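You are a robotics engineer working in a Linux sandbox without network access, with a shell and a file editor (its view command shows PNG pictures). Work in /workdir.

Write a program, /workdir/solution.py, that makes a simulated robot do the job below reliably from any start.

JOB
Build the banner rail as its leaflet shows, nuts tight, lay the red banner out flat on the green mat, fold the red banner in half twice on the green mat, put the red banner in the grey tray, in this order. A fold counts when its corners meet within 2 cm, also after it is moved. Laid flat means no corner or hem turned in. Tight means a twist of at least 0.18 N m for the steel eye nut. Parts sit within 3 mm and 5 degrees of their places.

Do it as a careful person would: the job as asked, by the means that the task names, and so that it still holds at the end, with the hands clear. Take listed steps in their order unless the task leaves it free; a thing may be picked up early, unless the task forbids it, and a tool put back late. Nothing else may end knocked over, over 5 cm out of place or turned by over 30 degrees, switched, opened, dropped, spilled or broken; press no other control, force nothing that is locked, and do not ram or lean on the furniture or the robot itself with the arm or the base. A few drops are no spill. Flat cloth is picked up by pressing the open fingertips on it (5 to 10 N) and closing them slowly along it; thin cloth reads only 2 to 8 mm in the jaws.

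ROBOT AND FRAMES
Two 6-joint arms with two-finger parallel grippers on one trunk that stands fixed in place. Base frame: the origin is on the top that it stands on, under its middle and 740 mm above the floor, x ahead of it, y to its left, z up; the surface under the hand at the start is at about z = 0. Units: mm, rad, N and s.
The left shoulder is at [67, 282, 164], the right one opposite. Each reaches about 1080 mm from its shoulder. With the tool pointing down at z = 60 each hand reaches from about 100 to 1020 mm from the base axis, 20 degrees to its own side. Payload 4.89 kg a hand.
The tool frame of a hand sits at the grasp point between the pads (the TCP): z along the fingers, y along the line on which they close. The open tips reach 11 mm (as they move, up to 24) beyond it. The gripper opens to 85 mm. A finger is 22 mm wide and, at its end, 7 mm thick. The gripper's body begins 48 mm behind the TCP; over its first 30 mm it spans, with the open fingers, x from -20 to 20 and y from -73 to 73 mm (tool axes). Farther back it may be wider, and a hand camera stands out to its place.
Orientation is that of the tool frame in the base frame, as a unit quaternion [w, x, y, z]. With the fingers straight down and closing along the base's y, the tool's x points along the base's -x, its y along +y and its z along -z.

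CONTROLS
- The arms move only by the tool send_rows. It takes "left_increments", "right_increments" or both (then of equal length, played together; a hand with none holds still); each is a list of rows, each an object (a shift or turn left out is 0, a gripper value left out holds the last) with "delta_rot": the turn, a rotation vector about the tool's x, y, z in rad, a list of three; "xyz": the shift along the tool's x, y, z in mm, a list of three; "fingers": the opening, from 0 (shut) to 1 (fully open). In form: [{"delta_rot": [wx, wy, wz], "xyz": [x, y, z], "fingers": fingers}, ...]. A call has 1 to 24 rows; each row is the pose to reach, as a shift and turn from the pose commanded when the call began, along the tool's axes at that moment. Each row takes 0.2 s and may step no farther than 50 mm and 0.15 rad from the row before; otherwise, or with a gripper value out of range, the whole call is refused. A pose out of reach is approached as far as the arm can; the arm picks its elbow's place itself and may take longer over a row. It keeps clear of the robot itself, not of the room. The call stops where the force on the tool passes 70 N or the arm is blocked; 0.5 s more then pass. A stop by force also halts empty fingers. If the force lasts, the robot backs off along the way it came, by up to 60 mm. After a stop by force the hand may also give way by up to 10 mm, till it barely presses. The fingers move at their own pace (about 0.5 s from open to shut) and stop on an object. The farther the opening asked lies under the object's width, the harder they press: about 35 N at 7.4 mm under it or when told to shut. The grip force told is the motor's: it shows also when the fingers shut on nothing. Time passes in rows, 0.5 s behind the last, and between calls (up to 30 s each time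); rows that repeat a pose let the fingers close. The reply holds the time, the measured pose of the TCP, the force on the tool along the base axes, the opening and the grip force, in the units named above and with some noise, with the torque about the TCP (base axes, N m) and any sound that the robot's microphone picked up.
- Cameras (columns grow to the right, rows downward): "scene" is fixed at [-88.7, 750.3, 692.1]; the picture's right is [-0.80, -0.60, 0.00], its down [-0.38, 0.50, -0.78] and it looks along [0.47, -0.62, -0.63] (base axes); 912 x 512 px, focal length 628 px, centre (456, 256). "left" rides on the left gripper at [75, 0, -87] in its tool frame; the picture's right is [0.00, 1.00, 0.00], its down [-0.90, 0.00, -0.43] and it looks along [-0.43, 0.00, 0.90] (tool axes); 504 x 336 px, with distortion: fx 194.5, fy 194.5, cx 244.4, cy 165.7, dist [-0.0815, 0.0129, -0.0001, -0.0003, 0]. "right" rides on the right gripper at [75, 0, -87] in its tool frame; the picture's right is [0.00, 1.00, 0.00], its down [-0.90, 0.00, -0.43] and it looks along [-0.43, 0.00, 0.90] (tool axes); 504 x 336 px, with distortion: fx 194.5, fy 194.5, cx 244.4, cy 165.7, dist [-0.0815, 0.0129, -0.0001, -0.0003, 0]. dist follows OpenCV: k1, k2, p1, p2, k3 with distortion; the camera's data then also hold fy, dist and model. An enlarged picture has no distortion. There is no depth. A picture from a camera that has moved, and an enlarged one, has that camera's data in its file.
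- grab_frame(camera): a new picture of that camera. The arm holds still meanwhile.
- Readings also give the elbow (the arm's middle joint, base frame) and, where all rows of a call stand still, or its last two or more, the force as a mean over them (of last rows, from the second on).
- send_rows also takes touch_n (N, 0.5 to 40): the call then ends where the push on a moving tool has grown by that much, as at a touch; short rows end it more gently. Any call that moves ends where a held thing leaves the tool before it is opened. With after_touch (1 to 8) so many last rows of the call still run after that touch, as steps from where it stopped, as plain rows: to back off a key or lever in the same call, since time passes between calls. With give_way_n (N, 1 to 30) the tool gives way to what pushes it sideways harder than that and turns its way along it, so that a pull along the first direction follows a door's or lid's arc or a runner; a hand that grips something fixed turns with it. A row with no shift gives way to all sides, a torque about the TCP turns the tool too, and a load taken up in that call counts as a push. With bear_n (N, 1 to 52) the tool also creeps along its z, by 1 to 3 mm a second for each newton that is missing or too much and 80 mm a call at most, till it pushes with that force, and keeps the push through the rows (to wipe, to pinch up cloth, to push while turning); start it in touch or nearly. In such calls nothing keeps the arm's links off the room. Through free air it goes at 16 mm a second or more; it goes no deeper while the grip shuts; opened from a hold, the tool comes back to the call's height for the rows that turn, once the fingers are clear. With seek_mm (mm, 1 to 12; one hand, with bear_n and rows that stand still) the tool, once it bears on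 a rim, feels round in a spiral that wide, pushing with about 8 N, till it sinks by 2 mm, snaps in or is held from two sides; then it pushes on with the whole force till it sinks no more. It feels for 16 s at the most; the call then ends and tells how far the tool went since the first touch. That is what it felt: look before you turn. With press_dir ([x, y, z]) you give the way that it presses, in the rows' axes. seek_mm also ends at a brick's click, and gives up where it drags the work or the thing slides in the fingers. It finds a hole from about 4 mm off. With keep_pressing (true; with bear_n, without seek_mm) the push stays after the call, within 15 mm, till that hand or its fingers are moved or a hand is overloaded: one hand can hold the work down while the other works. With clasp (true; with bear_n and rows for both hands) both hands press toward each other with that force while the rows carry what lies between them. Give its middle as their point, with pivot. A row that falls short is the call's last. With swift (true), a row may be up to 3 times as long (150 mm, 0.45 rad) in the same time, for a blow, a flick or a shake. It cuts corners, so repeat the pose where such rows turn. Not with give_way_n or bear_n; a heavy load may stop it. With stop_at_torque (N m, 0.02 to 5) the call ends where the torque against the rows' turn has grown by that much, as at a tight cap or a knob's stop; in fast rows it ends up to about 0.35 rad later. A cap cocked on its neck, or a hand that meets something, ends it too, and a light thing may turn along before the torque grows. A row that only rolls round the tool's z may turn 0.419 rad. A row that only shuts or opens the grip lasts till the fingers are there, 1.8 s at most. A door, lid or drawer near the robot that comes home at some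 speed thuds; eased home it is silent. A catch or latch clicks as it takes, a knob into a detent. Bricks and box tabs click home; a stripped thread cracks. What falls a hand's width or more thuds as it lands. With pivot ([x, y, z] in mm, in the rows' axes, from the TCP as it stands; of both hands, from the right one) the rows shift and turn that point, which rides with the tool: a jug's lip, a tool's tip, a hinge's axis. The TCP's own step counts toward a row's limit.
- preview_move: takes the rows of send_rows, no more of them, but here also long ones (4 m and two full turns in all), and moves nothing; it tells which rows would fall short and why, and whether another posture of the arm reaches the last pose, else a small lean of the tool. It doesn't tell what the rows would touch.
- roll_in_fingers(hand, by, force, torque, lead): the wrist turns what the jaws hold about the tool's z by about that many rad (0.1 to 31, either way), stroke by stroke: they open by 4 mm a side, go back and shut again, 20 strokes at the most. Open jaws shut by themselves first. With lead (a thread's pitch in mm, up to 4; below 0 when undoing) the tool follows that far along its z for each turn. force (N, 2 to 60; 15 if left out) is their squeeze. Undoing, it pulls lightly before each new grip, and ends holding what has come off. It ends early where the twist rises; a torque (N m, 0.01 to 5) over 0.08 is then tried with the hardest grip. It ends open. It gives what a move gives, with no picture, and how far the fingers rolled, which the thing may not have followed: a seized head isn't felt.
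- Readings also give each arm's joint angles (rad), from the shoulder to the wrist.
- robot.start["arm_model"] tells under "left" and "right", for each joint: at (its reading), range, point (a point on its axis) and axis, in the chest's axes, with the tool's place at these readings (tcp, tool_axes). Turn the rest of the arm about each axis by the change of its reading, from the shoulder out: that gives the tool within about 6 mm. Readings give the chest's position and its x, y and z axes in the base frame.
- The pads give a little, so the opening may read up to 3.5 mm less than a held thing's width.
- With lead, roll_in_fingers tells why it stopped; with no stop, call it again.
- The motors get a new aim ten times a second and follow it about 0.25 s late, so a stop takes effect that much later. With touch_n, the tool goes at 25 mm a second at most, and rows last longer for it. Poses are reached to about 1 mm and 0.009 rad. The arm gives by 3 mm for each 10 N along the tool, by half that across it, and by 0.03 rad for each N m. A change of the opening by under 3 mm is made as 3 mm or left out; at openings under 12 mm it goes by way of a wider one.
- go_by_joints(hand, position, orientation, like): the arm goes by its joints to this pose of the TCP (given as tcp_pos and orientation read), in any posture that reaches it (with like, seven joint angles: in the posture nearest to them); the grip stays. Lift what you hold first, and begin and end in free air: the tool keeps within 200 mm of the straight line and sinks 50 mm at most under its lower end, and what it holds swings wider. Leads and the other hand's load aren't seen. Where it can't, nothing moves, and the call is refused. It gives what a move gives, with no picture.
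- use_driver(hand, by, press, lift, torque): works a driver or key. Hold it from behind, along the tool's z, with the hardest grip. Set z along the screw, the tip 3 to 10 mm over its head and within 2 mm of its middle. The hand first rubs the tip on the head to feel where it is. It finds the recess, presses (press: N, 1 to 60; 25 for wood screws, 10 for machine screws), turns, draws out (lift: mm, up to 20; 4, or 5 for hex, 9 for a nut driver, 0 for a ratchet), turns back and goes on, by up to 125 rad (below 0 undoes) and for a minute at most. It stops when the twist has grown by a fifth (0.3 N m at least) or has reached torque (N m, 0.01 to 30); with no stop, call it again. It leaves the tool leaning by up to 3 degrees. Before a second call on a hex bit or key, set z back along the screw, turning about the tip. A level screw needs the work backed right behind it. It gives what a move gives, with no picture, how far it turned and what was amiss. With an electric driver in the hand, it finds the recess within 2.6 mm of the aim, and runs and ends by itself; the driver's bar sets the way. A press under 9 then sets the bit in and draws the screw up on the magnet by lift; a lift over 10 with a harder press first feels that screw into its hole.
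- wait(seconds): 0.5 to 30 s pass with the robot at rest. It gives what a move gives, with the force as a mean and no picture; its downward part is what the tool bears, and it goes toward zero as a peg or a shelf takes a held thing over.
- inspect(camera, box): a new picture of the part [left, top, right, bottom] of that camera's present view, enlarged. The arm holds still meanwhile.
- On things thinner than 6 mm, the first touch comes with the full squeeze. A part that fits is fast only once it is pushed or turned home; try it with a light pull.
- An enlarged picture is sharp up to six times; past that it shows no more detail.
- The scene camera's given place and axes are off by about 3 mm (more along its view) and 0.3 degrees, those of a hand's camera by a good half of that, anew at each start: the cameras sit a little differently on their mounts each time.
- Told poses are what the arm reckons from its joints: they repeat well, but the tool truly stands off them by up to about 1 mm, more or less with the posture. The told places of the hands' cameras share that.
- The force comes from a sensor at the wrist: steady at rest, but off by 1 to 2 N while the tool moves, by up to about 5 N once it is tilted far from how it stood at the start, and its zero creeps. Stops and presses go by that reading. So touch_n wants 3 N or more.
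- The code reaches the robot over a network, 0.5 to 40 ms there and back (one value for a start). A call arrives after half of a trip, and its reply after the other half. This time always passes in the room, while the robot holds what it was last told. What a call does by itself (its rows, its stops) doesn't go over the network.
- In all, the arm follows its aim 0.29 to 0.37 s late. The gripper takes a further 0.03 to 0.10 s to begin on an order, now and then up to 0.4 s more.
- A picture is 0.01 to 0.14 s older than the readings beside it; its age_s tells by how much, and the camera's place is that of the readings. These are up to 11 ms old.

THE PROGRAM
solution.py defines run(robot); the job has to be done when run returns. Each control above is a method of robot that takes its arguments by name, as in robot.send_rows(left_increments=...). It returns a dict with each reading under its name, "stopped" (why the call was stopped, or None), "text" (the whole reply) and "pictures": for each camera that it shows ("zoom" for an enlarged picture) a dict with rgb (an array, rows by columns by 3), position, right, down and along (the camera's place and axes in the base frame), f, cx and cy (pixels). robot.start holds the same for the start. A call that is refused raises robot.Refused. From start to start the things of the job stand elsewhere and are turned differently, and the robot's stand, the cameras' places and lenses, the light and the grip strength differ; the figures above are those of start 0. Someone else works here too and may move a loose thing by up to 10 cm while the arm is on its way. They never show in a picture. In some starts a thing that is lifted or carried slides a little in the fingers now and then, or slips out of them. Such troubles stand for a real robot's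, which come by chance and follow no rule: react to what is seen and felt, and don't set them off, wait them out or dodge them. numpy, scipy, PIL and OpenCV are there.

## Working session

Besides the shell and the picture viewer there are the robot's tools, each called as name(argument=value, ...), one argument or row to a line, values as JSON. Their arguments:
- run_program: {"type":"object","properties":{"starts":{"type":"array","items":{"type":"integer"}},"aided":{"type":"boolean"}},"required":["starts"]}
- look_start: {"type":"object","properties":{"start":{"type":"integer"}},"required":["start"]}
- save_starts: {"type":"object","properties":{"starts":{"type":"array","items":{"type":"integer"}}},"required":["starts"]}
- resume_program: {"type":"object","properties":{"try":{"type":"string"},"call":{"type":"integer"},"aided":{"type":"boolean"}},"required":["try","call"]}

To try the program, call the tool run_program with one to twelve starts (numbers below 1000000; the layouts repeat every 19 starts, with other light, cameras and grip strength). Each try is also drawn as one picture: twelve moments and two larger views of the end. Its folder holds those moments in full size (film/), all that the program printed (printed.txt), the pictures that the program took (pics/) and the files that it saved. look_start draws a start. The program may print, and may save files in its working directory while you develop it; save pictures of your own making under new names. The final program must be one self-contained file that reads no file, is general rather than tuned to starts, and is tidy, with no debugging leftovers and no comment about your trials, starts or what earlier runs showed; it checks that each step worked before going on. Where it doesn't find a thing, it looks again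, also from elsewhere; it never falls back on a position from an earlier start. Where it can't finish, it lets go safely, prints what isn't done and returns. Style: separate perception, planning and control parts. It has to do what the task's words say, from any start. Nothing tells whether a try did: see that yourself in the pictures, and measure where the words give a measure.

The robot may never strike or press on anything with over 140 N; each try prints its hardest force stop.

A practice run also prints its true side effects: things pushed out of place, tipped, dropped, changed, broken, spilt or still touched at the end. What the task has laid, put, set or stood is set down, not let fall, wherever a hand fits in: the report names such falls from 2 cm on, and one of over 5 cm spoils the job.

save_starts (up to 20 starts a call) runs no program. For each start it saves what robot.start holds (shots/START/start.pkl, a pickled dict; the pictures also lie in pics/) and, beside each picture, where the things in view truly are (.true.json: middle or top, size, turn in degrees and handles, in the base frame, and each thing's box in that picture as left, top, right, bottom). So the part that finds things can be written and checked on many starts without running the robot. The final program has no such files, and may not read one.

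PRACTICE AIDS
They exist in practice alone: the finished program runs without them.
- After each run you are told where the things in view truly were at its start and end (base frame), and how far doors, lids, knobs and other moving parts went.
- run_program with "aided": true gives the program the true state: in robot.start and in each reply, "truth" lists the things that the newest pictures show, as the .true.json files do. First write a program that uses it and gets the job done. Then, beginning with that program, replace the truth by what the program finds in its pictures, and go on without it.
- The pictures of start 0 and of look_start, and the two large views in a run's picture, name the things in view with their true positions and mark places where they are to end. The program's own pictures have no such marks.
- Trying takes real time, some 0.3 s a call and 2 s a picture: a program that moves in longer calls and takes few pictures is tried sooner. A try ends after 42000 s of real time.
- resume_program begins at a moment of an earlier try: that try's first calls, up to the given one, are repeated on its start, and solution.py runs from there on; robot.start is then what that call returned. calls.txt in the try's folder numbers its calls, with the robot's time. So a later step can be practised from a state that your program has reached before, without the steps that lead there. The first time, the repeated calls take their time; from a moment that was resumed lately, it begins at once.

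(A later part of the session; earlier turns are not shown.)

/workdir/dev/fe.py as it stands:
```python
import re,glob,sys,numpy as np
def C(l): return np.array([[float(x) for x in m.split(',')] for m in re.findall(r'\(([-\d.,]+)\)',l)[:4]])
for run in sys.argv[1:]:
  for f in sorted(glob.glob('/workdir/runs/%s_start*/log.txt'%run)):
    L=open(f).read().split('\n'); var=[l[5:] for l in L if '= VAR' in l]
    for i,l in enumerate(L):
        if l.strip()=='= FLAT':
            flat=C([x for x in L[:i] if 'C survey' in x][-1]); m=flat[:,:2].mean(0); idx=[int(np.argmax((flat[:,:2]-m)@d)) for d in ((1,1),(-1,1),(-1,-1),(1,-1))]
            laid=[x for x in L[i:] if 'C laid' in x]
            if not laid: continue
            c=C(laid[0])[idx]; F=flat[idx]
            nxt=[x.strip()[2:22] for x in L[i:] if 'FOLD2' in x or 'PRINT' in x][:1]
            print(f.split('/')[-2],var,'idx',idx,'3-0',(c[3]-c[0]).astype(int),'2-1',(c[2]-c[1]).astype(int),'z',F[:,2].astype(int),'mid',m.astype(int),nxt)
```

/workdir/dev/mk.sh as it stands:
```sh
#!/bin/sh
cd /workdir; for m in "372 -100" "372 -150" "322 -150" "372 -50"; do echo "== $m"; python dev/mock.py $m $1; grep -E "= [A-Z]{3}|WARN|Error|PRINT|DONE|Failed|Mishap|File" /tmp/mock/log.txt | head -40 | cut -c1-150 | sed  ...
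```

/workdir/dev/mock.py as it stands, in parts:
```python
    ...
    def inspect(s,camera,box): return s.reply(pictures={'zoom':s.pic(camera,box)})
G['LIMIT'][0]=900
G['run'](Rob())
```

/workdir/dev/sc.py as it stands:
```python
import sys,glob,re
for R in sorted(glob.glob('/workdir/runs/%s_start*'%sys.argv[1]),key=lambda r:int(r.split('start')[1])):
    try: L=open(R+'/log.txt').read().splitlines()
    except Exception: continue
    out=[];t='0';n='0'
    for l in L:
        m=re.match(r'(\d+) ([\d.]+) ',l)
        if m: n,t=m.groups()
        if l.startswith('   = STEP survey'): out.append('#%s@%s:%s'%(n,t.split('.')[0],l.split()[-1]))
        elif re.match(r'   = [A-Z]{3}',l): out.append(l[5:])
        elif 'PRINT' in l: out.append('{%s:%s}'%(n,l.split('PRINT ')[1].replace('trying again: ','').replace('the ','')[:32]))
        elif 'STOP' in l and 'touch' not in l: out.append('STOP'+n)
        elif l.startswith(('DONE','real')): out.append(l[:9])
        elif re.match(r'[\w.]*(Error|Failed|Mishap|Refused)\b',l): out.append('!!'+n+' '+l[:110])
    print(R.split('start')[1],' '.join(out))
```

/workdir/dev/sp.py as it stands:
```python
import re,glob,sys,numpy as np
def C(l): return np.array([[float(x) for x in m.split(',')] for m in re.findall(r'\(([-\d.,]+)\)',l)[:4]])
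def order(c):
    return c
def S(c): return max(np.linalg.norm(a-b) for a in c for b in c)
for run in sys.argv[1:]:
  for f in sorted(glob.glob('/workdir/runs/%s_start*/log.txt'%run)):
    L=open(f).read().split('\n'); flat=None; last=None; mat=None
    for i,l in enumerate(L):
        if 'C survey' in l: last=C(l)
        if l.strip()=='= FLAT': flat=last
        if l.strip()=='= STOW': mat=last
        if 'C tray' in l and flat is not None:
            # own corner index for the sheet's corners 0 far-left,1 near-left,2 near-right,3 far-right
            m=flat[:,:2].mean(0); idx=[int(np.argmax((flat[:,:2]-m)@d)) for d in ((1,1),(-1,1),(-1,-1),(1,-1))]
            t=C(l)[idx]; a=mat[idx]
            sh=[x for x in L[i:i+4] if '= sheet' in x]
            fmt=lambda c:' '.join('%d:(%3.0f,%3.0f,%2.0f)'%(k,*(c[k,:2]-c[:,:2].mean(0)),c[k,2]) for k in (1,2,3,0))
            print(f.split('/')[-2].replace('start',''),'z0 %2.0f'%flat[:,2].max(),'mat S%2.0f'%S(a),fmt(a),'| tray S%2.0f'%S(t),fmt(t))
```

```bash
cd /workdir && sed -i 's/^SL=-20/SL=20/' dev/mock.py && sed -i "s/G\['LIMIT'\]\[0\]=900/G['LIMIT'][0]=150/" dev/mock.py && TRU=1 timeout 500 dev/mk.sh 5
```

```text
== 372 -100
VAR0| 1.01/o0.50|WIP| 1.01/o0.50|FLAT|   WARN {'near': (102, 5, [521, 18, 153, 321, -120, 156])}|FOLD2|   WARN {'near': (78, 11, [259, 29, 37, 256, -120, 31])}|   WARN {'near': (78, 0, [259, 29, 37, 256, -120, 31])}| 0.25/S20|JUT6,6|STOW|   WARN {'near': (16, 5, [358, -73, 25, 413, -160, 39])}|   WARN {'near': (16, 0, [358, -73, 25, 413, -160, 39])}|   WARN {'near': (18, 0, [354, -72, 28, 413, -160, 39])}|   WARN {'near': (10, 6, [337, -70, 36, 359, -159, 39])}|   WARN {'near': (26, 2, [337, -70, 36, 284, -158, 33])}|   WARN {'near': (32, 0, [337, -70, 44, 286, -160, 29])}|   WARN {'near': (57, 5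, [337, -70, 126, 310, -193, 87])}|   PRINT trying again: the right hand did not get all four layers|   WARN {'near': (57, 0, [337, -70, 126, 310, -193, 87])}|   WARN {'near': (63, 0, [337, -70, 132, 310, -193, 87])}|   WARN {'near': (33, 0, [337, -70, 132, 310, -193, 125])}|   WARN {'near': (66, 0, [359, -37, 150, 311, -199, 146])}| 0.25/S20|COR|OPP|NXT0| 0.25/S20|COR|  File "sol", line 2768, in run|  File "sol", line 2852, in go|  File "sol", line 2641, in do|  File "sol", line 2660, in step|  File "sol", line 2288, in improve|  File "sol", line 2355, in by_corners|  File "sol", line 2393, in draw_out|  File "sol", line 2158, in carry|  File "sol", line 1503, in follow|  File "sol", line 1475, in play|
== 372 -150
VAR0| 1.01/o0.50|WIP| 1.01/o0.50|FLAT|   WARN {'near': (97, 5, [518, -31, 153, 323, -168, 158])}|FOLD2|   WARN {'near': (78, 11, [259, 29, 37, 256, -120, 31])}|   WARN {'near': (78, 0, [259, 29, 37, 256, -120, 31])}| 0.25/S20|JUT4,5|STOW|   WARN {'near': (16, 5, [358, -73, 25, 413, -160, 39])}|   WARN {'near': (16, 0, [358, -73, 25, 413, -160, 39])}|   WARN {'near': (18, 0, [354, -72, 28, 413, -160, 39])}|   WARN {'near': (10, 6, [337, -69, 36, 359, -158, 39])}|   WARN {'near': (26, 2, [337, -69, 36, 284, -157, 33])}|   WARN {'near': (32, 0, [337, -69, 44, 286, -160, 29])}|   WARN {'near': (57, 5, [337, -69, 126, 310, -193, 87])}|   PRINT trying again: the right hand did not get all four layers|   WARN {'near': (57, 0, [337, -69, 126, 310, -193, 87])}|   WARN {'near': (63, 0, [337, -69, 132, 310, -193, 87])}|   WARN {'near': (33, 0, [337, -69, 132, 310, -193, 125])}|   WARN {'near': (66, 0, [356, -39, 151, 312, -201, 146])}| 0.25/S20|COR|OPP|NXT0| 0.25/S20|COR|  File "sol", line 2768, in run|  File "sol", line 2852, in go|  File "sol", line 2641, in do|  File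 "sol", line 2660, in step|  File "sol", line 2288, in improve|  File "sol", line 2356, in by_corners|  File "sol", line 2799, in _w|  File "sol", line 2411, in take_opposite_corner|  File "sol", line 2799, in _w|  File "sol", line 2402, in look_from_left|
== 322 -150
VAR0| 1.01/o0.50|WIP| 1.01/o0.50|FLAT|   WARN {'near': (90, 5, [469, -31, 153, 280, -163, 157])}|FOLD2|   WARN {'near': (78, 11, [209, 29, 37, 206, -119, 31])}|   WARN {'near': (78, 0, [209, 29, 37, 206, -119, 31])}|   WARN {'near': (108, 5, [209, 53, 119, 174, -119, 106])}| 0.25/S20|JUT4,5|STOW|   WARN {'near': (16, 5, [308, -73, 25, 363, -160, 39])}|   WARN {'near': (16, 0, [308, -73, 25, 363, -160, 39])}|   WARN {'near': (18, 0, [304, -72, 28, 363, -160, 39])}|   WARN {'near': (10, 6, [287, -69, 36, 309, -158, 39])}|   WARN {'near': (26, 2, [287, -69, 36, 234, -157, 33])}|   WARN {'near': (32, 0, [287, -69, 44, 236, -160, 29])}|   WARN {'near': (57, 5, [287, -69, 126, 260, -193, 87])}|   PRINT trying again: the right hand did not get all four layers|   WARN {'near': (57, 0, [287, -69, 126, 260, -193, 87])}|   WARN {'near': (63, 0, [287, -69, 132, 260, -193, 87])}|   WARN {'near': (33, 0, [287, -69, 132, 260, -193, 125])}|   WARN {'near': (65, 0, [307, -39, 151, 263, -202, 146])}| 0.25/S20|COR|OPP|NXT0| 0.25/S20|COR|  File "sol", line 2768, in run|  File "sol", line 2852, in go|  File "sol", line 2641, in do|  File "sol", line 2660, in step|  File "sol", line 2288, in improve|  File "sol", line 2356, in by_corners|  File "sol", line 2799, in _w|  File "sol", line 2411, in take_opposite_corner|  File "sol", line 2799, in _w|
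== 372 -50
VAR0| 1.01/o0.50|WIP| 1.01/o0.50|FLAT|   WARN {'near': (107, 5, [522, 69, 152, 319, -72, 154])}|FOLD2|   WARN {'near': (78, 11, [259, 29, 37, 256, -120, 31])}|   WARN {'near': (78, 0, [259, 29, 37, 256, -120, 31])}| 0.25/S20|JUT5,7|STOW|   WARN {'near': (16, 5, [358, -73, 25, 413, -160, 39])}|   WARN {'near': (16, 0, [358, -73, 25, 413, -160, 39])}|   WARN {'near': (18, 0, [354, -72, 28, 413, -160, 39])}|   WARN {'near': (10, 6, [337, -70, 36, 359, -159, 39])}|   WARN {'near': (26, 2, [337, -70, 36, 284, -158, 33])}|   WARN {'near': (32, 0, [337, -70, 44, 286, -160, 29])}|   WARN {'near': (57, 5, [337, -70, 126, 310, -193, 87])}|   PRINT trying again: the right hand did not get all four layers|   WARN {'near': (57, 0, [337, -70, 126, 310, -193, 87])}|   WARN {'near': (63, 0, [337, -70, 132, 310, -193, 87])}|   WARN {'near': (33, 0, [337, -70, 132, 310, -193, 125])}|   WARN {'near': (65, 0, [362, -35, 150, 310, -196, 146])}| 0.25/S20|COR|OPP|NONXT| 0.25/S20|COR|NOOPP|  File "sol", line 2768, in run|  File "sol", line 2852, in go|  File "sol", line 2641, in do|  File "sol", line 2651, in step|  File "sol", line 2799, in _w|  File "sol", line 2137, in survey|  File "sol", line 1580, in area|  File "sol", line 1576, in enlarge|  File "sol", line 2834, in _call2|
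```

run_program(
  starts=[354,355,356,357,358,359,360,361,362,363,364,365],
  aided=true,
)

```text
start 354: the program ran to its end; ended at 335 s after 209 calls; force stops 0; side effects: none; picture: runs/077_start354/film.png
truly, at the start (base frame, mm): black clamp strip middle [364.0, 271.0, 5.0], turned -1.0 degrees; white nylon spacer middle [446.0, 372.0, 5.0], turned 63.0 degrees; white nylon spacer middle [176.0, 391.0, 5.0], turned -85.0 degrees; steel eye nut middle [375.0, 348.0, 8.0], turned 125.0 degrees; red banner middle [367.0, -94.0, 25.0], its own corners [[288.0, -198.0, 4.0], [391.0, -157.0, 4.0], [525.0, -120.0, 6.0], [369.0, -22.0, 29.0]], 23% lying open; green mat top [372.0, -150.0, 3.0], turned -90.0 degrees; grey tray top [401.0, -581.0, 4.0], turned -84.0 degrees; banner rail leaflet middle [644.0, 150.0, 133.0], turned -90.0 degrees; banner rail middle [372.0, 185.0, 29.0], turned 0.0 degrees
truly, at the end (base frame, mm): black clamp strip middle [364.0, 271.0, 5.0], turned -1.0 degrees; white nylon spacer middle [446.0, 372.0, 5.0], turned 63.0 degrees; white nylon spacer middle [176.0, 391.0, 5.0], turned -85.0 degrees; steel eye nut middle [375.0, 348.0, 8.0], turned 125.0 degrees; red banner middle [433.0, -581.0, 8.0], its own corners [[543.0, -627.0, 10.0], [549.0, -628.0, 5.0], [550.0, -630.0, 7.0], [538.0, -634.0, 8.0]], 27% lying open; green mat top [372.0, -150.0, 3.0], turned -90.0 degrees; grey tray top [401.0, -581.0, 4.0], turned -84.0 degrees; banner rail middle [372.0, 185.0, 29.0], turned 0.0 degrees; grey tray middle [401.0, -581.0, 18.0], turned -84.0 degrees; banner rail leaflet middle [647.0, 151.0, 133.0], turned -90.0 degrees

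start 355: the program ran to its end; ended at 431 s after 252 calls; force stops 0; side effects: banner is still touched; picture: runs/077_start355/film.png
truly, at the start (base frame, mm): black clamp strip middle [297.0, 254.0, 5.0], turned 179.0 degrees; white nylon spacer middle [365.0, 319.0, 5.0], turned 155.0 degrees; white nylon spacer middle [40.0, 226.0, 5.0], turned -77.0 degrees; steel eye nut middle [259.0, 411.0, 8.0], turned 128.0 degrees; red banner middle [314.0, -169.0, 24.0], its own corners [[216.0, -249.0, 4.0], [309.0, -219.0, 4.0], [466.0, -239.0, 4.0], [333.0, -106.0, 39.0]], 24% lying open; green mat top [322.0, -150.0, 3.0], turned -90.0 degrees; banner rail leaflet middle [594.0, 150.0, 133.0], turned -90.0 degrees; banner rail middle [322.0, 185.0, 29.0], turned 0.0 degrees
truly, at the end (base frame, mm): black clamp strip middle [297.0, 254.0, 5.0], turned 179.0 degrees; white nylon spacer middle [365.0, 319.0, 5.0], turned 155.0 degrees; white nylon spacer middle [40.0, 226.0, 5.0], turned -77.0 degrees; steel eye nut middle [90.0, 282.0, 8.0], turned 79.0 degrees; red banner middle [338.0, -73.0, 6.0], its own corners [[472.0, -179.0, 5.0], [206.0, -146.0, 13.0], [198.0, -181.0, 8.0], [471.0, -177.0, 12.0]], 51% lying open; green mat top [322.0, -150.0, 3.0], turned -90.0 degrees; grey tray top [319.0, -582.0, 4.0], turned -82.0 degrees; banner rail leaflet middle [594.0, 150.0, 133.0], turned -90.0 degrees; banner rail middle [322.0, 185.0, 29.0], turned 0.0 degrees

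start 356: the program ran to its end; ended at 175 s after 100 calls; force stops 0; side effects: none; picture: runs/077_start356/film.png
truly, at the start (base frame, mm): black clamp strip middle [323.0, 244.0, 5.0], turned -1.0 degrees; white nylon spacer middle [378.0, 402.0, 5.0], turned -44.0 degrees; steel eye nut middle [282.0, 403.0, 8.0], turned 101.0 degrees; steel eye nut middle [423.0, 355.0, 8.0], turned 171.0 degrees; red banner middle [326.0, -177.0, 23.0], its own corners [[211.0, -254.0, 4.0], [317.0, -257.0, 4.0], [479.0, -253.0, 4.0], [343.0, -102.0, 4.0]], 31% lying open; green mat top [322.0, -150.0, 3.0], turned -90.0 degrees; grey tray top [358.0, -594.0, 4.0], turned -96.0 degrees; banner rail leaflet middle [594.0, 150.0, 133.0], turned -90.0 degrees; banner rail middle [322.0, 185.0, 29.0], turned 0.0 degrees
truly, at the end (base frame, mm): black clamp strip middle [323.0, 244.0, 5.0], turned -1.0 degrees; white nylon spacer middle [378.0, 402.0, 5.0], turned -44.0 degrees; steel eye nut middle [282.0, 403.0, 8.0], turned 101.0 degrees; steel eye nut middle [423.0, 355.0, 8.0], turned 171.0 degrees; red banner middle [385.0, -600.0, 9.0], its own corners [[486.0, -665.0, 15.0], [484.0, -670.0, 5.0], [486.0, -669.0, 8.0], [481.0, -670.0, 9.0]], 26% lying open; green mat top [322.0, -150.0, 3.0], turned -90.0 degrees; grey tray top [358.0, -594.0, 4.0], turned -96.0 degrees; banner rail middle [322.0, 185.0, 29.0], turned 0.0 degrees; grey tray middle [358.0, -594.0, 18.0], turned -96.0 degrees; banner rail leaflet middle [594.0, 150.0, 133.0], turned -90.0 degrees

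start 357: the program ran to its end; ended at 431 s after 282 calls; force stops 0; side effects: banner is still touched; picture: runs/077_start357/film.png
truly, at the start (base frame, mm): black clamp strip middle [300.0, 311.0, 5.0], turned 4.0 degrees; white nylon spacer middle [300.0, 430.0, 5.0], turned 51.0 degrees; white nylon spacer middle [260.0, 397.0, 5.0], turned -105.0 degrees; steel eye nut middle [381.0, 442.0, 8.0], turned -59.0 degrees; steel eye nut middle [477.0, 400.0, 8.0], turned 154.0 degrees; red banner middle [340.0, -57.0, 23.0], its own corners [[254.0, -171.0, 4.0], [360.0, -141.0, 4.0], [504.0, -59.0, 4.0], [342.0, 12.0, 29.0]], 24% lying open; green mat top [372.0, -100.0, 3.0], turned -90.0 degrees; grey tray top [465.0, -527.0, 4.0], turned -78.0 degrees; banner rail leaflet middle [644.0, 200.0, 133.0], turned -90.0 degrees; banner rail middle [372.0, 235.0, 29.0], turned 0.0 degrees
truly, at the end (base frame, mm): black clamp strip middle [300.0, 311.0, 5.0], turned 4.0 degrees; white nylon spacer middle [300.0, 430.0, 5.0], turned 51.0 degrees; white nylon spacer middle [260.0, 397.0, 5.0], turned -105.0 degrees; steel eye nut middle [381.0, 442.0, 8.0], turned -59.0 degrees; steel eye nut middle [477.0, 400.0, 8.0], turned 154.0 degrees; red banner middle [390.0, -76.0, 6.0], its own corners [[530.0, -181.0, 4.0], [253.0, -178.0, 8.0], [248.0, -178.0, 10.0], [513.0, -169.0, 24.0]], 51% lying open; green mat top [372.0, -100.0, 3.0], turned -90.0 degrees; banner rail leaflet middle [644.0, 200.0, 133.0], turned -90.0 degrees; banner rail middle [372.0, 235.0, 29.0], turned 0.0 degrees; grey tray middle [465.0, -527.0, 18.0], turned -78.0 degrees

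start 358: the program ran to its end; ended at 432 s after 259 calls; force stops 0; side effects: none; picture: runs/077_start358/film.png
truly, at the start (base frame, mm): black clamp strip middle [372.0, 307.0, 5.0], turned 0.0 degrees; white nylon spacer middle [173.0, 244.0, 5.0], turned -60.0 degrees; white nylon spacer middle [538.0, 456.0, 5.0], turned -4.0 degrees; steel eye nut middle [387.0, 450.0, 8.0], turned 37.0 degrees; steel eye nut middle [263.0, 356.0, 8.0], turned 108.0 degrees; red banner middle [349.0, -110.0, 24.0], its own corners [[230.0, -148.0, 4.0], [325.0, -173.0, 4.0], [469.0, -217.0, 4.0], [399.0, -54.0, 20.0]], 23% lying open; green mat top [372.0, -100.0, 3.0], turned -90.0 degrees; grey tray top [461.0, -539.0, 4.0], turned -93.0 degrees; banner rail leaflet middle [644.0, 200.0, 133.0], turned -90.0 degrees; banner rail middle [372.0, 235.0, 29.0], turned 0.0 degrees
truly, at the end (base frame, mm): black clamp strip middle [372.0, 307.0, 5.0], turned 0.0 degrees; white nylon spacer middle [173.0, 244.0, 5.0], turned -60.0 degrees; white nylon spacer middle [538.0, 456.0, 5.0], turned -4.0 degrees; steel eye nut middle [387.0, 450.0, 8.0], turned 37.0 degrees; steel eye nut middle [263.0, 356.0, 8.0], turned 108.0 degrees; red banner middle [396.0, -45.0, 5.0], its own corners [[526.0, 173.0, 4.0], [282.0, 150.0, 4.0], [259.0, -262.0, 6.0], [525.0, -256.0, 12.0]], 97% lying open; green mat top [372.0, -100.0, 3.0], turned -90.0 degrees; grey tray top [461.0, -539.0, 4.0], turned -93.0 degrees; banner rail middle [372.0, 235.0, 29.0], turned 0.0 degrees; banner rail leaflet middle [644.0, 200.0, 133.0], turned -90.0 degrees; grey tray middle [461.0, -539.0, 18.0], turned -93.0 degrees

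start 359: the program ran to its end; ended at 178 s after 107 calls; force stops 0; side effects: none; picture: runs/077_start359/film.png
truly, at the start (base frame, mm): black clamp strip middle [303.0, 340.0, 5.0], turned 4.0 degrees; white nylon spacer middle [214.0, 421.0, 5.0], turned 60.0 degrees; white nylon spacer middle [422.0, 392.0, 5.0], turned 169.0 degrees; steel eye nut middle [490.0, 322.0, 8.0], turned 15.0 degrees; steel eye nut middle [407.0, 451.0, 8.0], turned 106.0 degrees; red banner middle [354.0, -109.0, 25.0], its own corners [[235.0, -165.0, 4.0], [343.0, -169.0, 5.0], [484.0, -204.0, 4.0], [401.0, -43.0, 16.0]], 25% lying open; green mat top [372.0, -100.0, 3.0], turned -90.0 degrees; grey tray top [475.0, -522.0, 4.0], turned -70.0 degrees; banner rail leaflet middle [644.0, 200.0, 133.0], turned -90.0 degrees; banner rail middle [372.0, 235.0, 29.0], turned 0.0 degrees
truly, at the end (base frame, mm): black clamp strip middle [303.0, 340.0, 5.0], turned 4.0 degrees; white nylon spacer middle [214.0, 421.0, 5.0], turned 60.0 degrees; white nylon spacer middle [422.0, 392.0, 5.0], turned 169.0 degrees; steel eye nut middle [490.0, 322.0, 8.0], turned 15.0 degrees; steel eye nut middle [407.0, 451.0, 8.0], turned 106.0 degrees; red banner middle [501.0, -519.0, 9.0], its own corners [[622.0, -519.0, 10.0], [624.0, -519.0, 5.0], [623.0, -520.0, 6.0], [620.0, -528.0, 7.0]], 26% lying open; green mat top [372.0, -100.0, 3.0], turned -90.0 degrees; grey tray top [475.0, -522.0, 4.0], turned -70.0 degrees; banner rail middle [372.0, 235.0, 29.0], turned 0.0 degrees; grey tray middle [475.0, -522.0, 18.0], turned -70.0 degrees; banner rail leaflet middle [644.0, 200.0, 133.0], turned -90.0 degrees

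start 360: the program ran to its end; ended at 243 s after 149 calls; force stops 0; side effects: none; picture: runs/077_start360/film.png
truly, at the start (base frame, mm): black clamp strip middle [372.0, 307.0, 5.0], turned 0.0 degrees; white nylon spacer middle [177.0, 214.0, 5.0], turned -117.0 degrees; white nylon spacer middle [449.0, 355.0, 5.0], turned -151.0 degrees; steel eye nut middle [250.0, 361.0, 8.0], turned -32.0 degrees; steel eye nut middle [279.0, 450.0, 8.0], turned 72.0 degrees; red banner middle [447.0, -120.0, 23.0], its own corners [[352.0, -218.0, 4.0], [455.0, -202.0, 4.0], [529.0, -165.0, 4.0], [427.0, 10.0, 4.0]], 28% lying open; green mat top [372.0, -100.0, 3.0], turned -90.0 degrees; grey tray top [329.0, -503.0, 4.0], turned -95.0 degrees; banner rail leaflet middle [644.0, 200.0, 133.0], turned -90.0 degrees; banner rail middle [372.0, 235.0, 29.0], turned 0.0 degrees
truly, at the end (base frame, mm): black clamp strip middle [372.0, 307.0, 5.0], turned 0.0 degrees; white nylon spacer middle [177.0, 214.0, 5.0], turned -117.0 degrees; white nylon spacer middle [449.0, 355.0, 5.0], turned -151.0 degrees; steel eye nut middle [250.0, 361.0, 8.0], turned -32.0 degrees; steel eye nut middle [279.0, 450.0, 8.0], turned 72.0 degrees; red banner middle [356.0, -505.0, 10.0], its own corners [[457.0, -573.0, 11.0], [455.0, -577.0, 7.0], [456.0, -574.0, 8.0], [448.0, -581.0, 13.0]], 25% lying open; green mat top [372.0, -100.0, 3.0], turned -90.0 degrees; grey tray top [329.0, -503.0, 4.0], turned -95.0 degrees; banner rail middle [372.0, 235.0, 29.0], turned 0.0 degrees; grey tray middle [329.0, -503.0, 18.0], turned -95.0 degrees; banner rail leaflet middle [644.0, 200.0, 133.0], turned -90.0 degrees

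start 361: the program ran to its end; ended at 431 s after 262 calls; force stops 0; side effects: banner is still touched; picture: runs/077_start361/film.png
truly, at the start (base frame, mm): black clamp strip middle [348.0, 297.0, 5.0], turned 1.0 degrees; white nylon spacer middle [121.0, 293.0, 5.0], turned 81.0 degrees; white nylon spacer middle [368.0, 423.0, 5.0], turned 15.0 degrees; steel eye nut middle [274.0, 437.0, 8.0], turned 161.0 degrees; steel eye nut middle [389.0, 364.0, 8.0], turned 29.0 degrees; red banner middle [347.0, -36.0, 23.0], its own corners [[218.0, -102.0, 4.0], [331.0, -54.0, 4.0], [498.0, -105.0, 4.0], [369.0, 24.0, 39.0]], 24% lying open; green mat top [372.0, -100.0, 3.0], turned -90.0 degrees; banner rail leaflet middle [644.0, 200.0, 133.0], turned -90.0 degrees
truly, at the end (base frame, mm): black clamp strip middle [348.0, 297.0, 5.0], turned 1.0 degrees; white nylon spacer middle [121.0, 293.0, 5.0], turned 81.0 degrees; white nylon spacer middle [368.0, 423.0, 5.0], turned 15.0 degrees; steel eye nut middle [274.0, 437.0, 8.0], turned 161.0 degrees; steel eye nut middle [389.0, 364.0, 8.0], turned 29.0 degrees; red banner middle [315.0, -76.0, 14.0], its own corners [[254.0, -176.0, 15.0], [248.0, -171.0, 10.0], [255.0, -178.0, 21.0], [258.0, -173.0, 14.0]], 21% lying open; green mat top [372.0, -100.0, 3.0], turned -90.0 degrees; banner rail middle [372.0, 235.0, 29.0], turned 0.0 degrees; grey tray middle [327.0, -535.0, 18.0], turned -103.0 degrees; banner rail leaflet middle [644.0, 200.0, 133.0], turned -90.0 degrees

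start 362: the program ran to its end; ended at 432 s after 267 calls; force stops 0; side effects: banner is still touched; picture: runs/077_start362/film.png
truly, at the start (base frame, mm): black clamp strip middle [274.0, 326.0, 5.0], turned 2.0 degrees; white nylon spacer middle [481.0, 351.0, 5.0], turned 51.0 degrees; white nylon spacer middle [385.0, 391.0, 5.0], turned -67.0 degrees; steel eye nut middle [201.0, 441.0, 8.0], turned -91.0 degrees; steel eye nut middle [267.0, 393.0, 8.0], turned -107.0 degrees; red banner middle [366.0, -69.0, 24.0], its own corners [[283.0, -182.0, 4.0], [388.0, -138.0, 4.0], [530.0, -93.0, 4.0], [363.0, -4.0, 37.0]], 23% lying open; green mat top [372.0, -100.0, 3.0], turned -90.0 degrees; grey tray top [387.0, -535.0, 4.0], turned -96.0 degrees; banner rail leaflet middle [648.0, 215.0, 133.0], turned -91.0 degrees; banner rail middle [372.0, 235.0, 29.0], turned 0.0 degrees
truly, at the end (base frame, mm): black clamp strip middle [274.0, 326.0, 5.0], turned 2.0 degrees; white nylon spacer middle [481.0, 351.0, 5.0], turned 51.0 degrees; white nylon spacer middle [385.0, 391.0, 5.0], turned -67.0 degrees; steel eye nut middle [201.0, 441.0, 8.0], turned -91.0 degrees; steel eye nut middle [267.0, 393.0, 8.0], turned -107.0 degrees; red banner middle [341.0, 15.0, 192.0], its own corners [[288.0, 18.0, 301.0], [293.0, 11.0, 294.0], [284.0, 12.0, 296.0], [285.0, 13.0, 298.0]], 9% lying open; green mat top [372.0, -100.0, 3.0], turned -90.0 degrees; grey tray top [387.0, -535.0, 4.0], turned -96.0 degrees; banner rail middle [372.0, 235.0, 29.0], turned 0.0 degrees; banner rail leaflet middle [648.0, 215.0, 133.0], turned -91.0 degrees

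start 363: the program ran to its end; ended at 202 s after 119 calls; force stops 0; side effects: none; picture: runs/077_start363/film.png
truly, at the start (base frame, mm): black clamp strip middle [368.0, 299.0, 5.0], turned -2.0 degrees; white nylon spacer middle [593.0, 460.0, 5.0], turned 127.0 degrees; white nylon spacer middle [242.0, 399.0, 5.0], turned -10.0 degrees; steel eye nut middle [485.0, 400.0, 8.0], turned 90.0 degrees; steel eye nut middle [328.0, 450.0, 8.0], turned 117.0 degrees; red banner middle [361.0, -112.0, 27.0], its own corners [[287.0, -202.0, 4.0], [369.0, -169.0, 4.0], [480.0, -174.0, 7.0], [373.0, -75.0, 52.0]], 21% lying open; green mat top [372.0, -100.0, 3.0], turned -90.0 degrees; grey tray top [452.0, -519.0, 4.0], turned -91.0 degrees; banner rail leaflet middle [644.0, 200.0, 133.0], turned -90.0 degrees; banner rail middle [372.0, 235.0, 29.0], turned 0.0 degrees
truly, at the end (base frame, mm): black clamp strip middle [368.0, 299.0, 5.0], turned -2.0 degrees; white nylon spacer middle [593.0, 460.0, 5.0], turned 127.0 degrees; white nylon spacer middle [242.0, 399.0, 5.0], turned -10.0 degrees; steel eye nut middle [485.0, 400.0, 8.0], turned 90.0 degrees; steel eye nut middle [328.0, 450.0, 8.0], turned 117.0 degrees; red banner middle [484.0, -522.0, 8.0], its own corners [[591.0, -584.0, 7.0], [581.0, -587.0, 7.0], [586.0, -587.0, 13.0], [589.0, -583.0, 5.0]], 26% lying open; green mat top [372.0, -100.0, 3.0], turned -90.0 degrees; grey tray top [452.0, -519.0, 4.0], turned -91.0 degrees; banner rail middle [372.0, 235.0, 29.0], turned 0.0 degrees; grey tray middle [452.0, -519.0, 18.0], turned -91.0 degrees; banner rail leaflet middle [644.0, 200.0, 133.0], turned -90.0 degrees

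start 364: the program ran to its end; ended at 240 s after 144 calls; force stops 0; side effects: none; picture: runs/077_start364/film.png
truly, at the start (base frame, mm): black clamp strip middle [281.0, 273.0, 5.0], turned -8.0 degrees; white nylon spacer middle [319.0, 386.0, 5.0], turned -124.0 degrees; white nylon spacer middle [305.0, 342.0, 5.0], turned -88.0 degrees; steel eye nut middle [383.0, 407.0, 8.0], turned 104.0 degrees; red banner middle [312.0, -154.0, 25.0], its own corners [[256.0, -279.0, 4.0], [343.0, -218.0, 4.0], [473.0, -159.0, 4.0], [303.0, -81.0, 16.0]], 25% lying open; green mat top [322.0, -150.0, 3.0], turned -90.0 degrees; grey tray top [424.0, -590.0, 4.0], turned -95.0 degrees; banner rail leaflet middle [599.0, 197.0, 133.0], turned -90.0 degrees; banner rail middle [322.0, 185.0, 29.0], turned 0.0 degrees
truly, at the end (base frame, mm): black clamp strip middle [281.0, 273.0, 5.0], turned -8.0 degrees; white nylon spacer middle [319.0, 386.0, 5.0], turned -124.0 degrees; white nylon spacer middle [305.0, 342.0, 5.0], turned -88.0 degrees; steel eye nut middle [383.0, 407.0, 8.0], turned 104.0 degrees; steel eye nut middle [250.0, 381.0, 8.0], turned 20.0 degrees; red banner middle [449.0, -596.0, 9.0], its own corners [[554.0, -656.0, 15.0], [550.0, -662.0, 5.0], [552.0, -662.0, 9.0], [545.0, -665.0, 17.0]], 25% lying open; green mat top [322.0, -150.0, 3.0], turned -90.0 degrees; grey tray top [424.0, -590.0, 4.0], turned -95.0 degrees; banner rail middle [322.0, 185.0, 29.0], turned 0.0 degrees; grey tray middle [424.0, -590.0, 18.0], turned -95.0 degrees; banner rail leaflet middle [599.0, 197.0, 133.0], turned -90.0 degrees

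start 365: the program ran to its end; ended at 431 s after 413 calls; force stops 0; side effects: banner is still touched; picture: runs/077_start365/film.png
truly, at the start (base frame, mm): black clamp strip middle [284.0, 264.0, 5.0], turned 1.0 degrees; white nylon spacer middle [188.0, 314.0, 5.0], turned 52.0 degrees; white nylon spacer middle [377.0, 425.0, 5.0], turned -130.0 degrees; steel eye nut middle [263.0, 392.0, 8.0], turned 166.0 degrees; steel eye nut middle [450.0, 377.0, 8.0], turned 155.0 degrees; red banner middle [323.0, -114.0, 22.0], its own corners [[215.0, -198.0, 4.0], [311.0, -188.0, 4.0], [486.0, -181.0, 4.0], [342.0, -17.0, 4.0]], 33% lying open; green mat top [322.0, -150.0, 3.0], turned -90.0 degrees; banner rail leaflet middle [600.0, 178.0, 133.0], turned -91.0 degrees; banner rail middle [322.0, 185.0, 29.0], turned 0.0 degrees
truly, at the end (base frame, mm): black clamp strip middle [284.0, 264.0, 5.0], turned 1.0 degrees; white nylon spacer middle [188.0, 314.0, 5.0], turned 52.0 degrees; white nylon spacer middle [377.0, 425.0, 5.0], turned -130.0 degrees; steel eye nut middle [263.0, 392.0, 8.0], turned 166.0 degrees; steel eye nut middle [450.0, 377.0, 8.0], turned 155.0 degrees; red banner middle [229.0, -83.0, 9.0], its own corners [[136.0, -164.0, 7.0], [140.0, -165.0, 3.0], [132.0, -162.0, 5.0], [132.0, -153.0, 7.0]], 25% lying open; green mat top [322.0, -150.0, 3.0], turned -90.0 degrees; banner rail middle [322.0, 185.0, 29.0], turned 0.0 degrees; banner rail leaflet middle [600.0, 178.0, 133.0], turned -91.0 degrees; grey tray middle [346.0, -604.0, 18.0], turned -77.0 degrees
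```

```bash
cd /workdir; python dev/sc.py 077 | sed 's/STOP[0-9]* //g' | cut -c1-900; python dev/sp.py 077 | uniq | cut -c1-200; python dev/fe.py 077 | cut -c1-170
```

```text
354 VAR0 #5@3:0.22/o0.23 COR OPP NXT0 #40@60:0.45/o0.46 COR OPP NONXT #70@107:0.59/o0.59 COR OPP NXT0 #109@171:0.96/o0.94 WIP #120@188:0.96/o0.95 SCR #133@208:1.00/o0.99 EAR HEM-1 #150@230:0.98/o0.97 WIP #161@247:0.99/o0.98 FLAT FOLD2 #187@294:0.27/S11 JUT7,5 STOW WID4.3 END/S13 JUT7,6 STOWED1 DONE real 1000
355 VAR1 #5@3:0.23/o0.24 COR OPP NXT0 #41@66:0.89/o0.90 COR OPP NXT0 #77@132:0.98/o0.96 WIP #88@149:0.98/o0.96 STR #96@159:1.00/o1.00 SCR #109@176:1.00/o1.00 FLAT FOLD2 #135@230:0.27/S35 JUT21,3 COR NOOPP #147@251:0.33/P60 COR OPP #174@302:0.60/o0.58 COR OPP NXT0 #209@364:0.99/o0.98 WIP #216@374:0.99/o0.98 STR #224@384:1.01/o1.00 SCR #237@405:1.00/o1.00 FLAT !!252 SystemError: dev time limit real 1332
356 VAR0 #5@3:0.31/o0.31 COR OPP NXT0 #41@68:1.00/o0.98 WIP #52@87:1.00/o0.98 FLAT FOLD2 #78@135:0.27/S13 JUT2,8 STOW WID4.4 END/S11 JUT4,6 STOWED1 DONE real 571.
357 VAR1 #5@4:0.23/o0.24 COR OPP NXT0 #40@64:0.96/o0.94 HEM+1 #53@87:1.00/o0.98 WIP #64@104:1.01/o0.99 EAR HEM+1 #81@126:0.96/o0.95 WIP #92@143:1.01/o1.00 EAR HEM+1 #109@166:0.99/o0.99 WIP #120@182:1.01/o0.99 STR #128@191:1.01/o1.00 EAR COR OPP NXT0 #168@251:0.46/o0.46 {177:fingers did not get banner} #181@268:0.45/o0.46 COR OPP NONXT #216@324:0.61/o0.59 COR OPP NXT0 #251@380:0.99/o0.98 WIP #262@398:1.00/o0.99 PLA #270@408:1.01/o1.00 FLAT FOLD2 !!282 SystemError: dev time limit real 1215
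358 VAR0 #5@3:0.22/o0.23 COR OPP NXT0 #43@68:0.96/o0.96 HEM+1 #55@89:0.93/o0.93 WIP #66@108:0.94/o0.93 STR #77@119:1.00/o0.99 PLA #85@130:1.00/o0.98 FLAT FOLD2 #111@182:0.27/S21 JUT2,15 COR OPP NONXT #148@241:0.36/o0.35 COR OPP NONXT #180@295:0.43/o0.42 COR OPP NXT0 #216@356:0.89/o0.88 COR OPP NXT0 #251@419:0.99/o0.96 !!259 SystemError: dev time limit real 1527
359 VAR1 #5@2:0.24/o0.25 COR OPP NXT0 #40@60:0.99/o0.97 WIP #51@78:0.99/o0.97 STR #59@87:1.02/o0.98 FLAT FOLD2 #85@138:0.27/S15 JUT3,4 STOW WID4.4 END/S10 JUT2,6 STOWED1 DONE real 537.
360 VAR0 #8@6:0.28/o0.28 COR OPP NONXT #34@50:0.61/o0.60 COR OPP NXT0 #69@108:0.98/o0.97 WIP #80@125:1.00/o0.98 STR #88@135:1.01/o1.00 SCR #101@154:1.02/o1.00 FLAT FOLD2 #127@203:0.27/S15 JUT2,9 STOW WID4.4 END/S12 JUT3,9 STOWED1 DONE real 739.
361 VAR1 #5@4:0.23/o0.24 COR OPP NXT0 #40@64:0.95/o0.91 HEM-1 #53@86:1.01/o1.00 WIP #64@105:1.01/o1.00 FLAT {79:first fold is not even} #86@141:0.53/P9 COR OPP NONXT #113@186:0.37/P66 COR OPP NXT0 #155@253:0.62/o0.62 COR OPP NXT0 #192@313:1.00/o0.98 WIP #203@331:1.00/o0.98 STR #211@340:1.01/o0.99 SCR #224@360:1.02/o1.00 FLAT FOLD2 #250@412:0.27/S14 JUT3,8 STOW !!260 SystemError: dev time limit real 1348
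362 VAR0 #5@4:0.23/o0.23 COR OPP NXT0 #40@65:1.00/o0.97 WIP #51@82:1.01/o0.97 FLAT {66:first fold is not even} #73@119:0.53/P43 COR OPP NXT0 #109@180:0.97/o0.95 {118:banner slipped out of right hand} #126@202:0.33/o0.32 COR OPP NONXT #157@250:0.62/o0.61 COR OPP NXT0 #193@311:0.92/o0.89 WIP #204@328:1.01/o0.97 STR #212@338:1.01/o0.99 SCR #225@356:1.02/o0.98 FLAT FOLD2 #251@406:0.27/S7 JUT2,4 STOW WID4.8 !!264 SystemError: dev time limit real 1327
363 VAR1 #5@3:0.20/o0.21 COR NOOPP #18@26:0.30/o0.30 COR OPP NXT0 #52@84:0.98/o0.97 WIP #63@102:0.99/o0.97 STR #71@111:1.01/o0.98 FLAT FOLD2 #97@163:0.26/S12 JUT1,4 STOW WID4.3 END/S10 JUT3,2 STOWED1 DONE real 608.
364 VAR0 #5@3:0.25/o0.25 COR OPP NXT0 #41@65:0.93/o0.91 HEM+1 #53@86:0.99/o0.97 WIP #64@105:0.99/o0.97 STR #72@114:1.02/o0.99 SCR #88@138:0.99/o0.98 PLA #96@149:1.02/o0.99 FLAT FOLD2 #122@196:0.27/S15 JUT2,8 STOW WID5.7 END/S13 JUT4,11 STOWED1 DONE real 702.
365 VAR1 #5@4:0.32/o0.33 COR OPP NXT0 #42@68:0.98/o0.96 WIP #53@85:0.99/o0.97 STR #61@95:1.01/o0.99 FLAT FOLD2 #87@145:0.27/S15 JUT2,7 STOW WID44.8 {100:right hand did not get where it } {104:right hand did not get where it } {108:right hand did not get where it } {112:right hand did not get where it } {116:right hand did not get where it } {120:right hand did not get where it } {124:right hand did not get where it } {128:right hand did not get where it } {132:right hand did not get where it } {136:right hand did not get where it } {140:right hand did not get where it } {144:right hand did not get where it } {148:right hand did not get where it } {152:right hand did not get where it } {156:right hand did not get where it } {160:right hand did not get where it } {164:right hand did not get where it } {168:right hand did not get where it } {172:right hand did not get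 where it } {176:right 
077_354 z0 13 mat S11 1:(  3, -2, 4) 2:( -2, -4, 6) 3:( -3,  6, 7) 0:(  3, -0, 8) | tray S13 1:(  4,  2, 5) 2:(  5, -0, 7) 3:( -7, -4, 8) 0:( -2,  3,10)
077_356 z0 10 mat S13 1:(  2,  1, 4) 2:( -1,  1, 8) 3:( -5,  4, 9) 0:(  3, -6,13) | tray S11 1:( -0, -2, 5) 2:(  2, -0, 8) 3:( -3, -2, 9) 0:(  2,  4,15)
077_359 z0 14 mat S15 1:(  7, -2, 4) 2:(  1, -2, 6) 3:( -6,  6, 5) 0:( -2, -2, 8) | tray S10 1:(  2,  2, 5) 2:(  1,  2, 6) 3:( -2, -6, 7) 0:( -0,  2,10)
077_360 z0  4 mat S15 1:(  6,  0, 6) 2:(  0,  1, 8) 3:( -8,  4, 9) 0:(  2, -6,12) | tray S12 1:(  1, -1, 7) 2:(  2,  2, 8) 3:( -6, -5,13) 0:(  3,  3,11)
077_363 z0 12 mat S12 1:(  4, -2, 4) 2:(  0, -2, 6) 3:( -4,  7, 6) 0:(  0, -3, 7) | tray S10 1:(  2,  2, 5) 2:(  4,  1, 7) 3:( -6, -2, 7) 0:( -1, -2,13)
077_364 z0  9 mat S15 1:(  4,  2, 4) 2:(  0, -0, 7) 3:( -6,  4,15) 0:(  2, -6,16) | tray S13 1:( -0, -1, 5) 2:(  2, -1, 9) 3:( -5, -4,17) 0:(  4,  5,15)
077_start354 ['VAR0'] idx [0, 1, 2, 3] 3-0 [-5 -2  3] 2-1 [-5 -2  2] z [ 4 13  4  7] mid [385 -94] ['FOLD2']
077_start355 ['VAR1'] idx [2, 3, 0, 1] 3-0 [-13 -11   0] 2-1 [-8  1  0] z [7 4 4 4] mid [ 337 -105] ['FOLD2']
077_start355 ['VAR1'] idx [0, 1, 2, 3] 3-0 [-1  3  7] 2-1 [ -8 -34  -4] z [4 4 4 9] mid [337 -91] []
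077_start356 ['VAR0'] idx [0, 1, 2, 3] 3-0 [-4  0  2] 2-1 [-3 -3  5] z [10  5  7  4] mid [ 338 -102] ['FOLD2']
077_start357 ['VAR1'] idx [0, 1, 2, 3] 3-0 [-17  12  20] 2-1 [-5  1  2] z [ 5  4  6 22] mid [377 -73] ['FOLD2']
077_start358 ['VAR0'] idx [0, 1, 2, 3] 3-0 [-4 -3  0] 2-1 [-7 -1  3] z [4 4 6 4] mid [381 -58] ['FOLD2']
077_start359 ['VAR1'] idx [0, 1, 2, 3] 3-0 [-9  4 10] 2-1 [-5  0  3] z [ 4  4  6 14] mid [385 -49] ['FOLD2']
077_start360 ['VAR0'] idx [0, 1, 2, 3] 3-0 [-8  0  2] 2-1 [-6  1  2] z [4 4 4 4] mid [395 -51] ['FOLD2']
077_start361 ['VAR1'] idx [0, 1, 2, 3] 3-0 [-8 -2  1] 2-1 [-9  0  2] z [4 4 4 4] mid [392 -52] ['INT trying again: th']
077_start361 ['VAR1'] idx [2, 3, 0, 1] 3-0 [-3 -1  3] 2-1 [-4 -1  2] z [8 4 4 5] mid [391 -54] ['FOLD2']
077_start362 ['VAR0'] idx [0, 1, 2, 3] 3-0 [-33 -31   0] 2-1 [-32   2   0] z [4 6 4 4] mid [388 -53] ['INT trying again: th']
077_start362 ['VAR0'] idx [0, 1, 2, 3] 3-0 [-7 -2  5] 2-1 [-4  0  2] z [ 4 11  7  6] mid [388 -57] ['FOLD2']
077_start363 ['VAR1'] idx [2, 3, 0, 1] 3-0 [-9  7 11] 2-1 [-3 -1  4] z [ 6  8  7 12] mid [389 -40] ['FOLD2']
077_start364 ['VAR0'] idx [0, 1, 2, 3] 3-0 [-5 -3  0] 2-1 [-7 -1  5] z [4 4 9 4] mid [ 329 -110] ['FOLD2']
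077_start365 ['VAR1'] idx [0, 1, 2, 3] 3-0 [-6 -1  1] 2-1 [-5  0  1] z [4 4 4 4] mid [ 333 -102] ['FOLD2']
```

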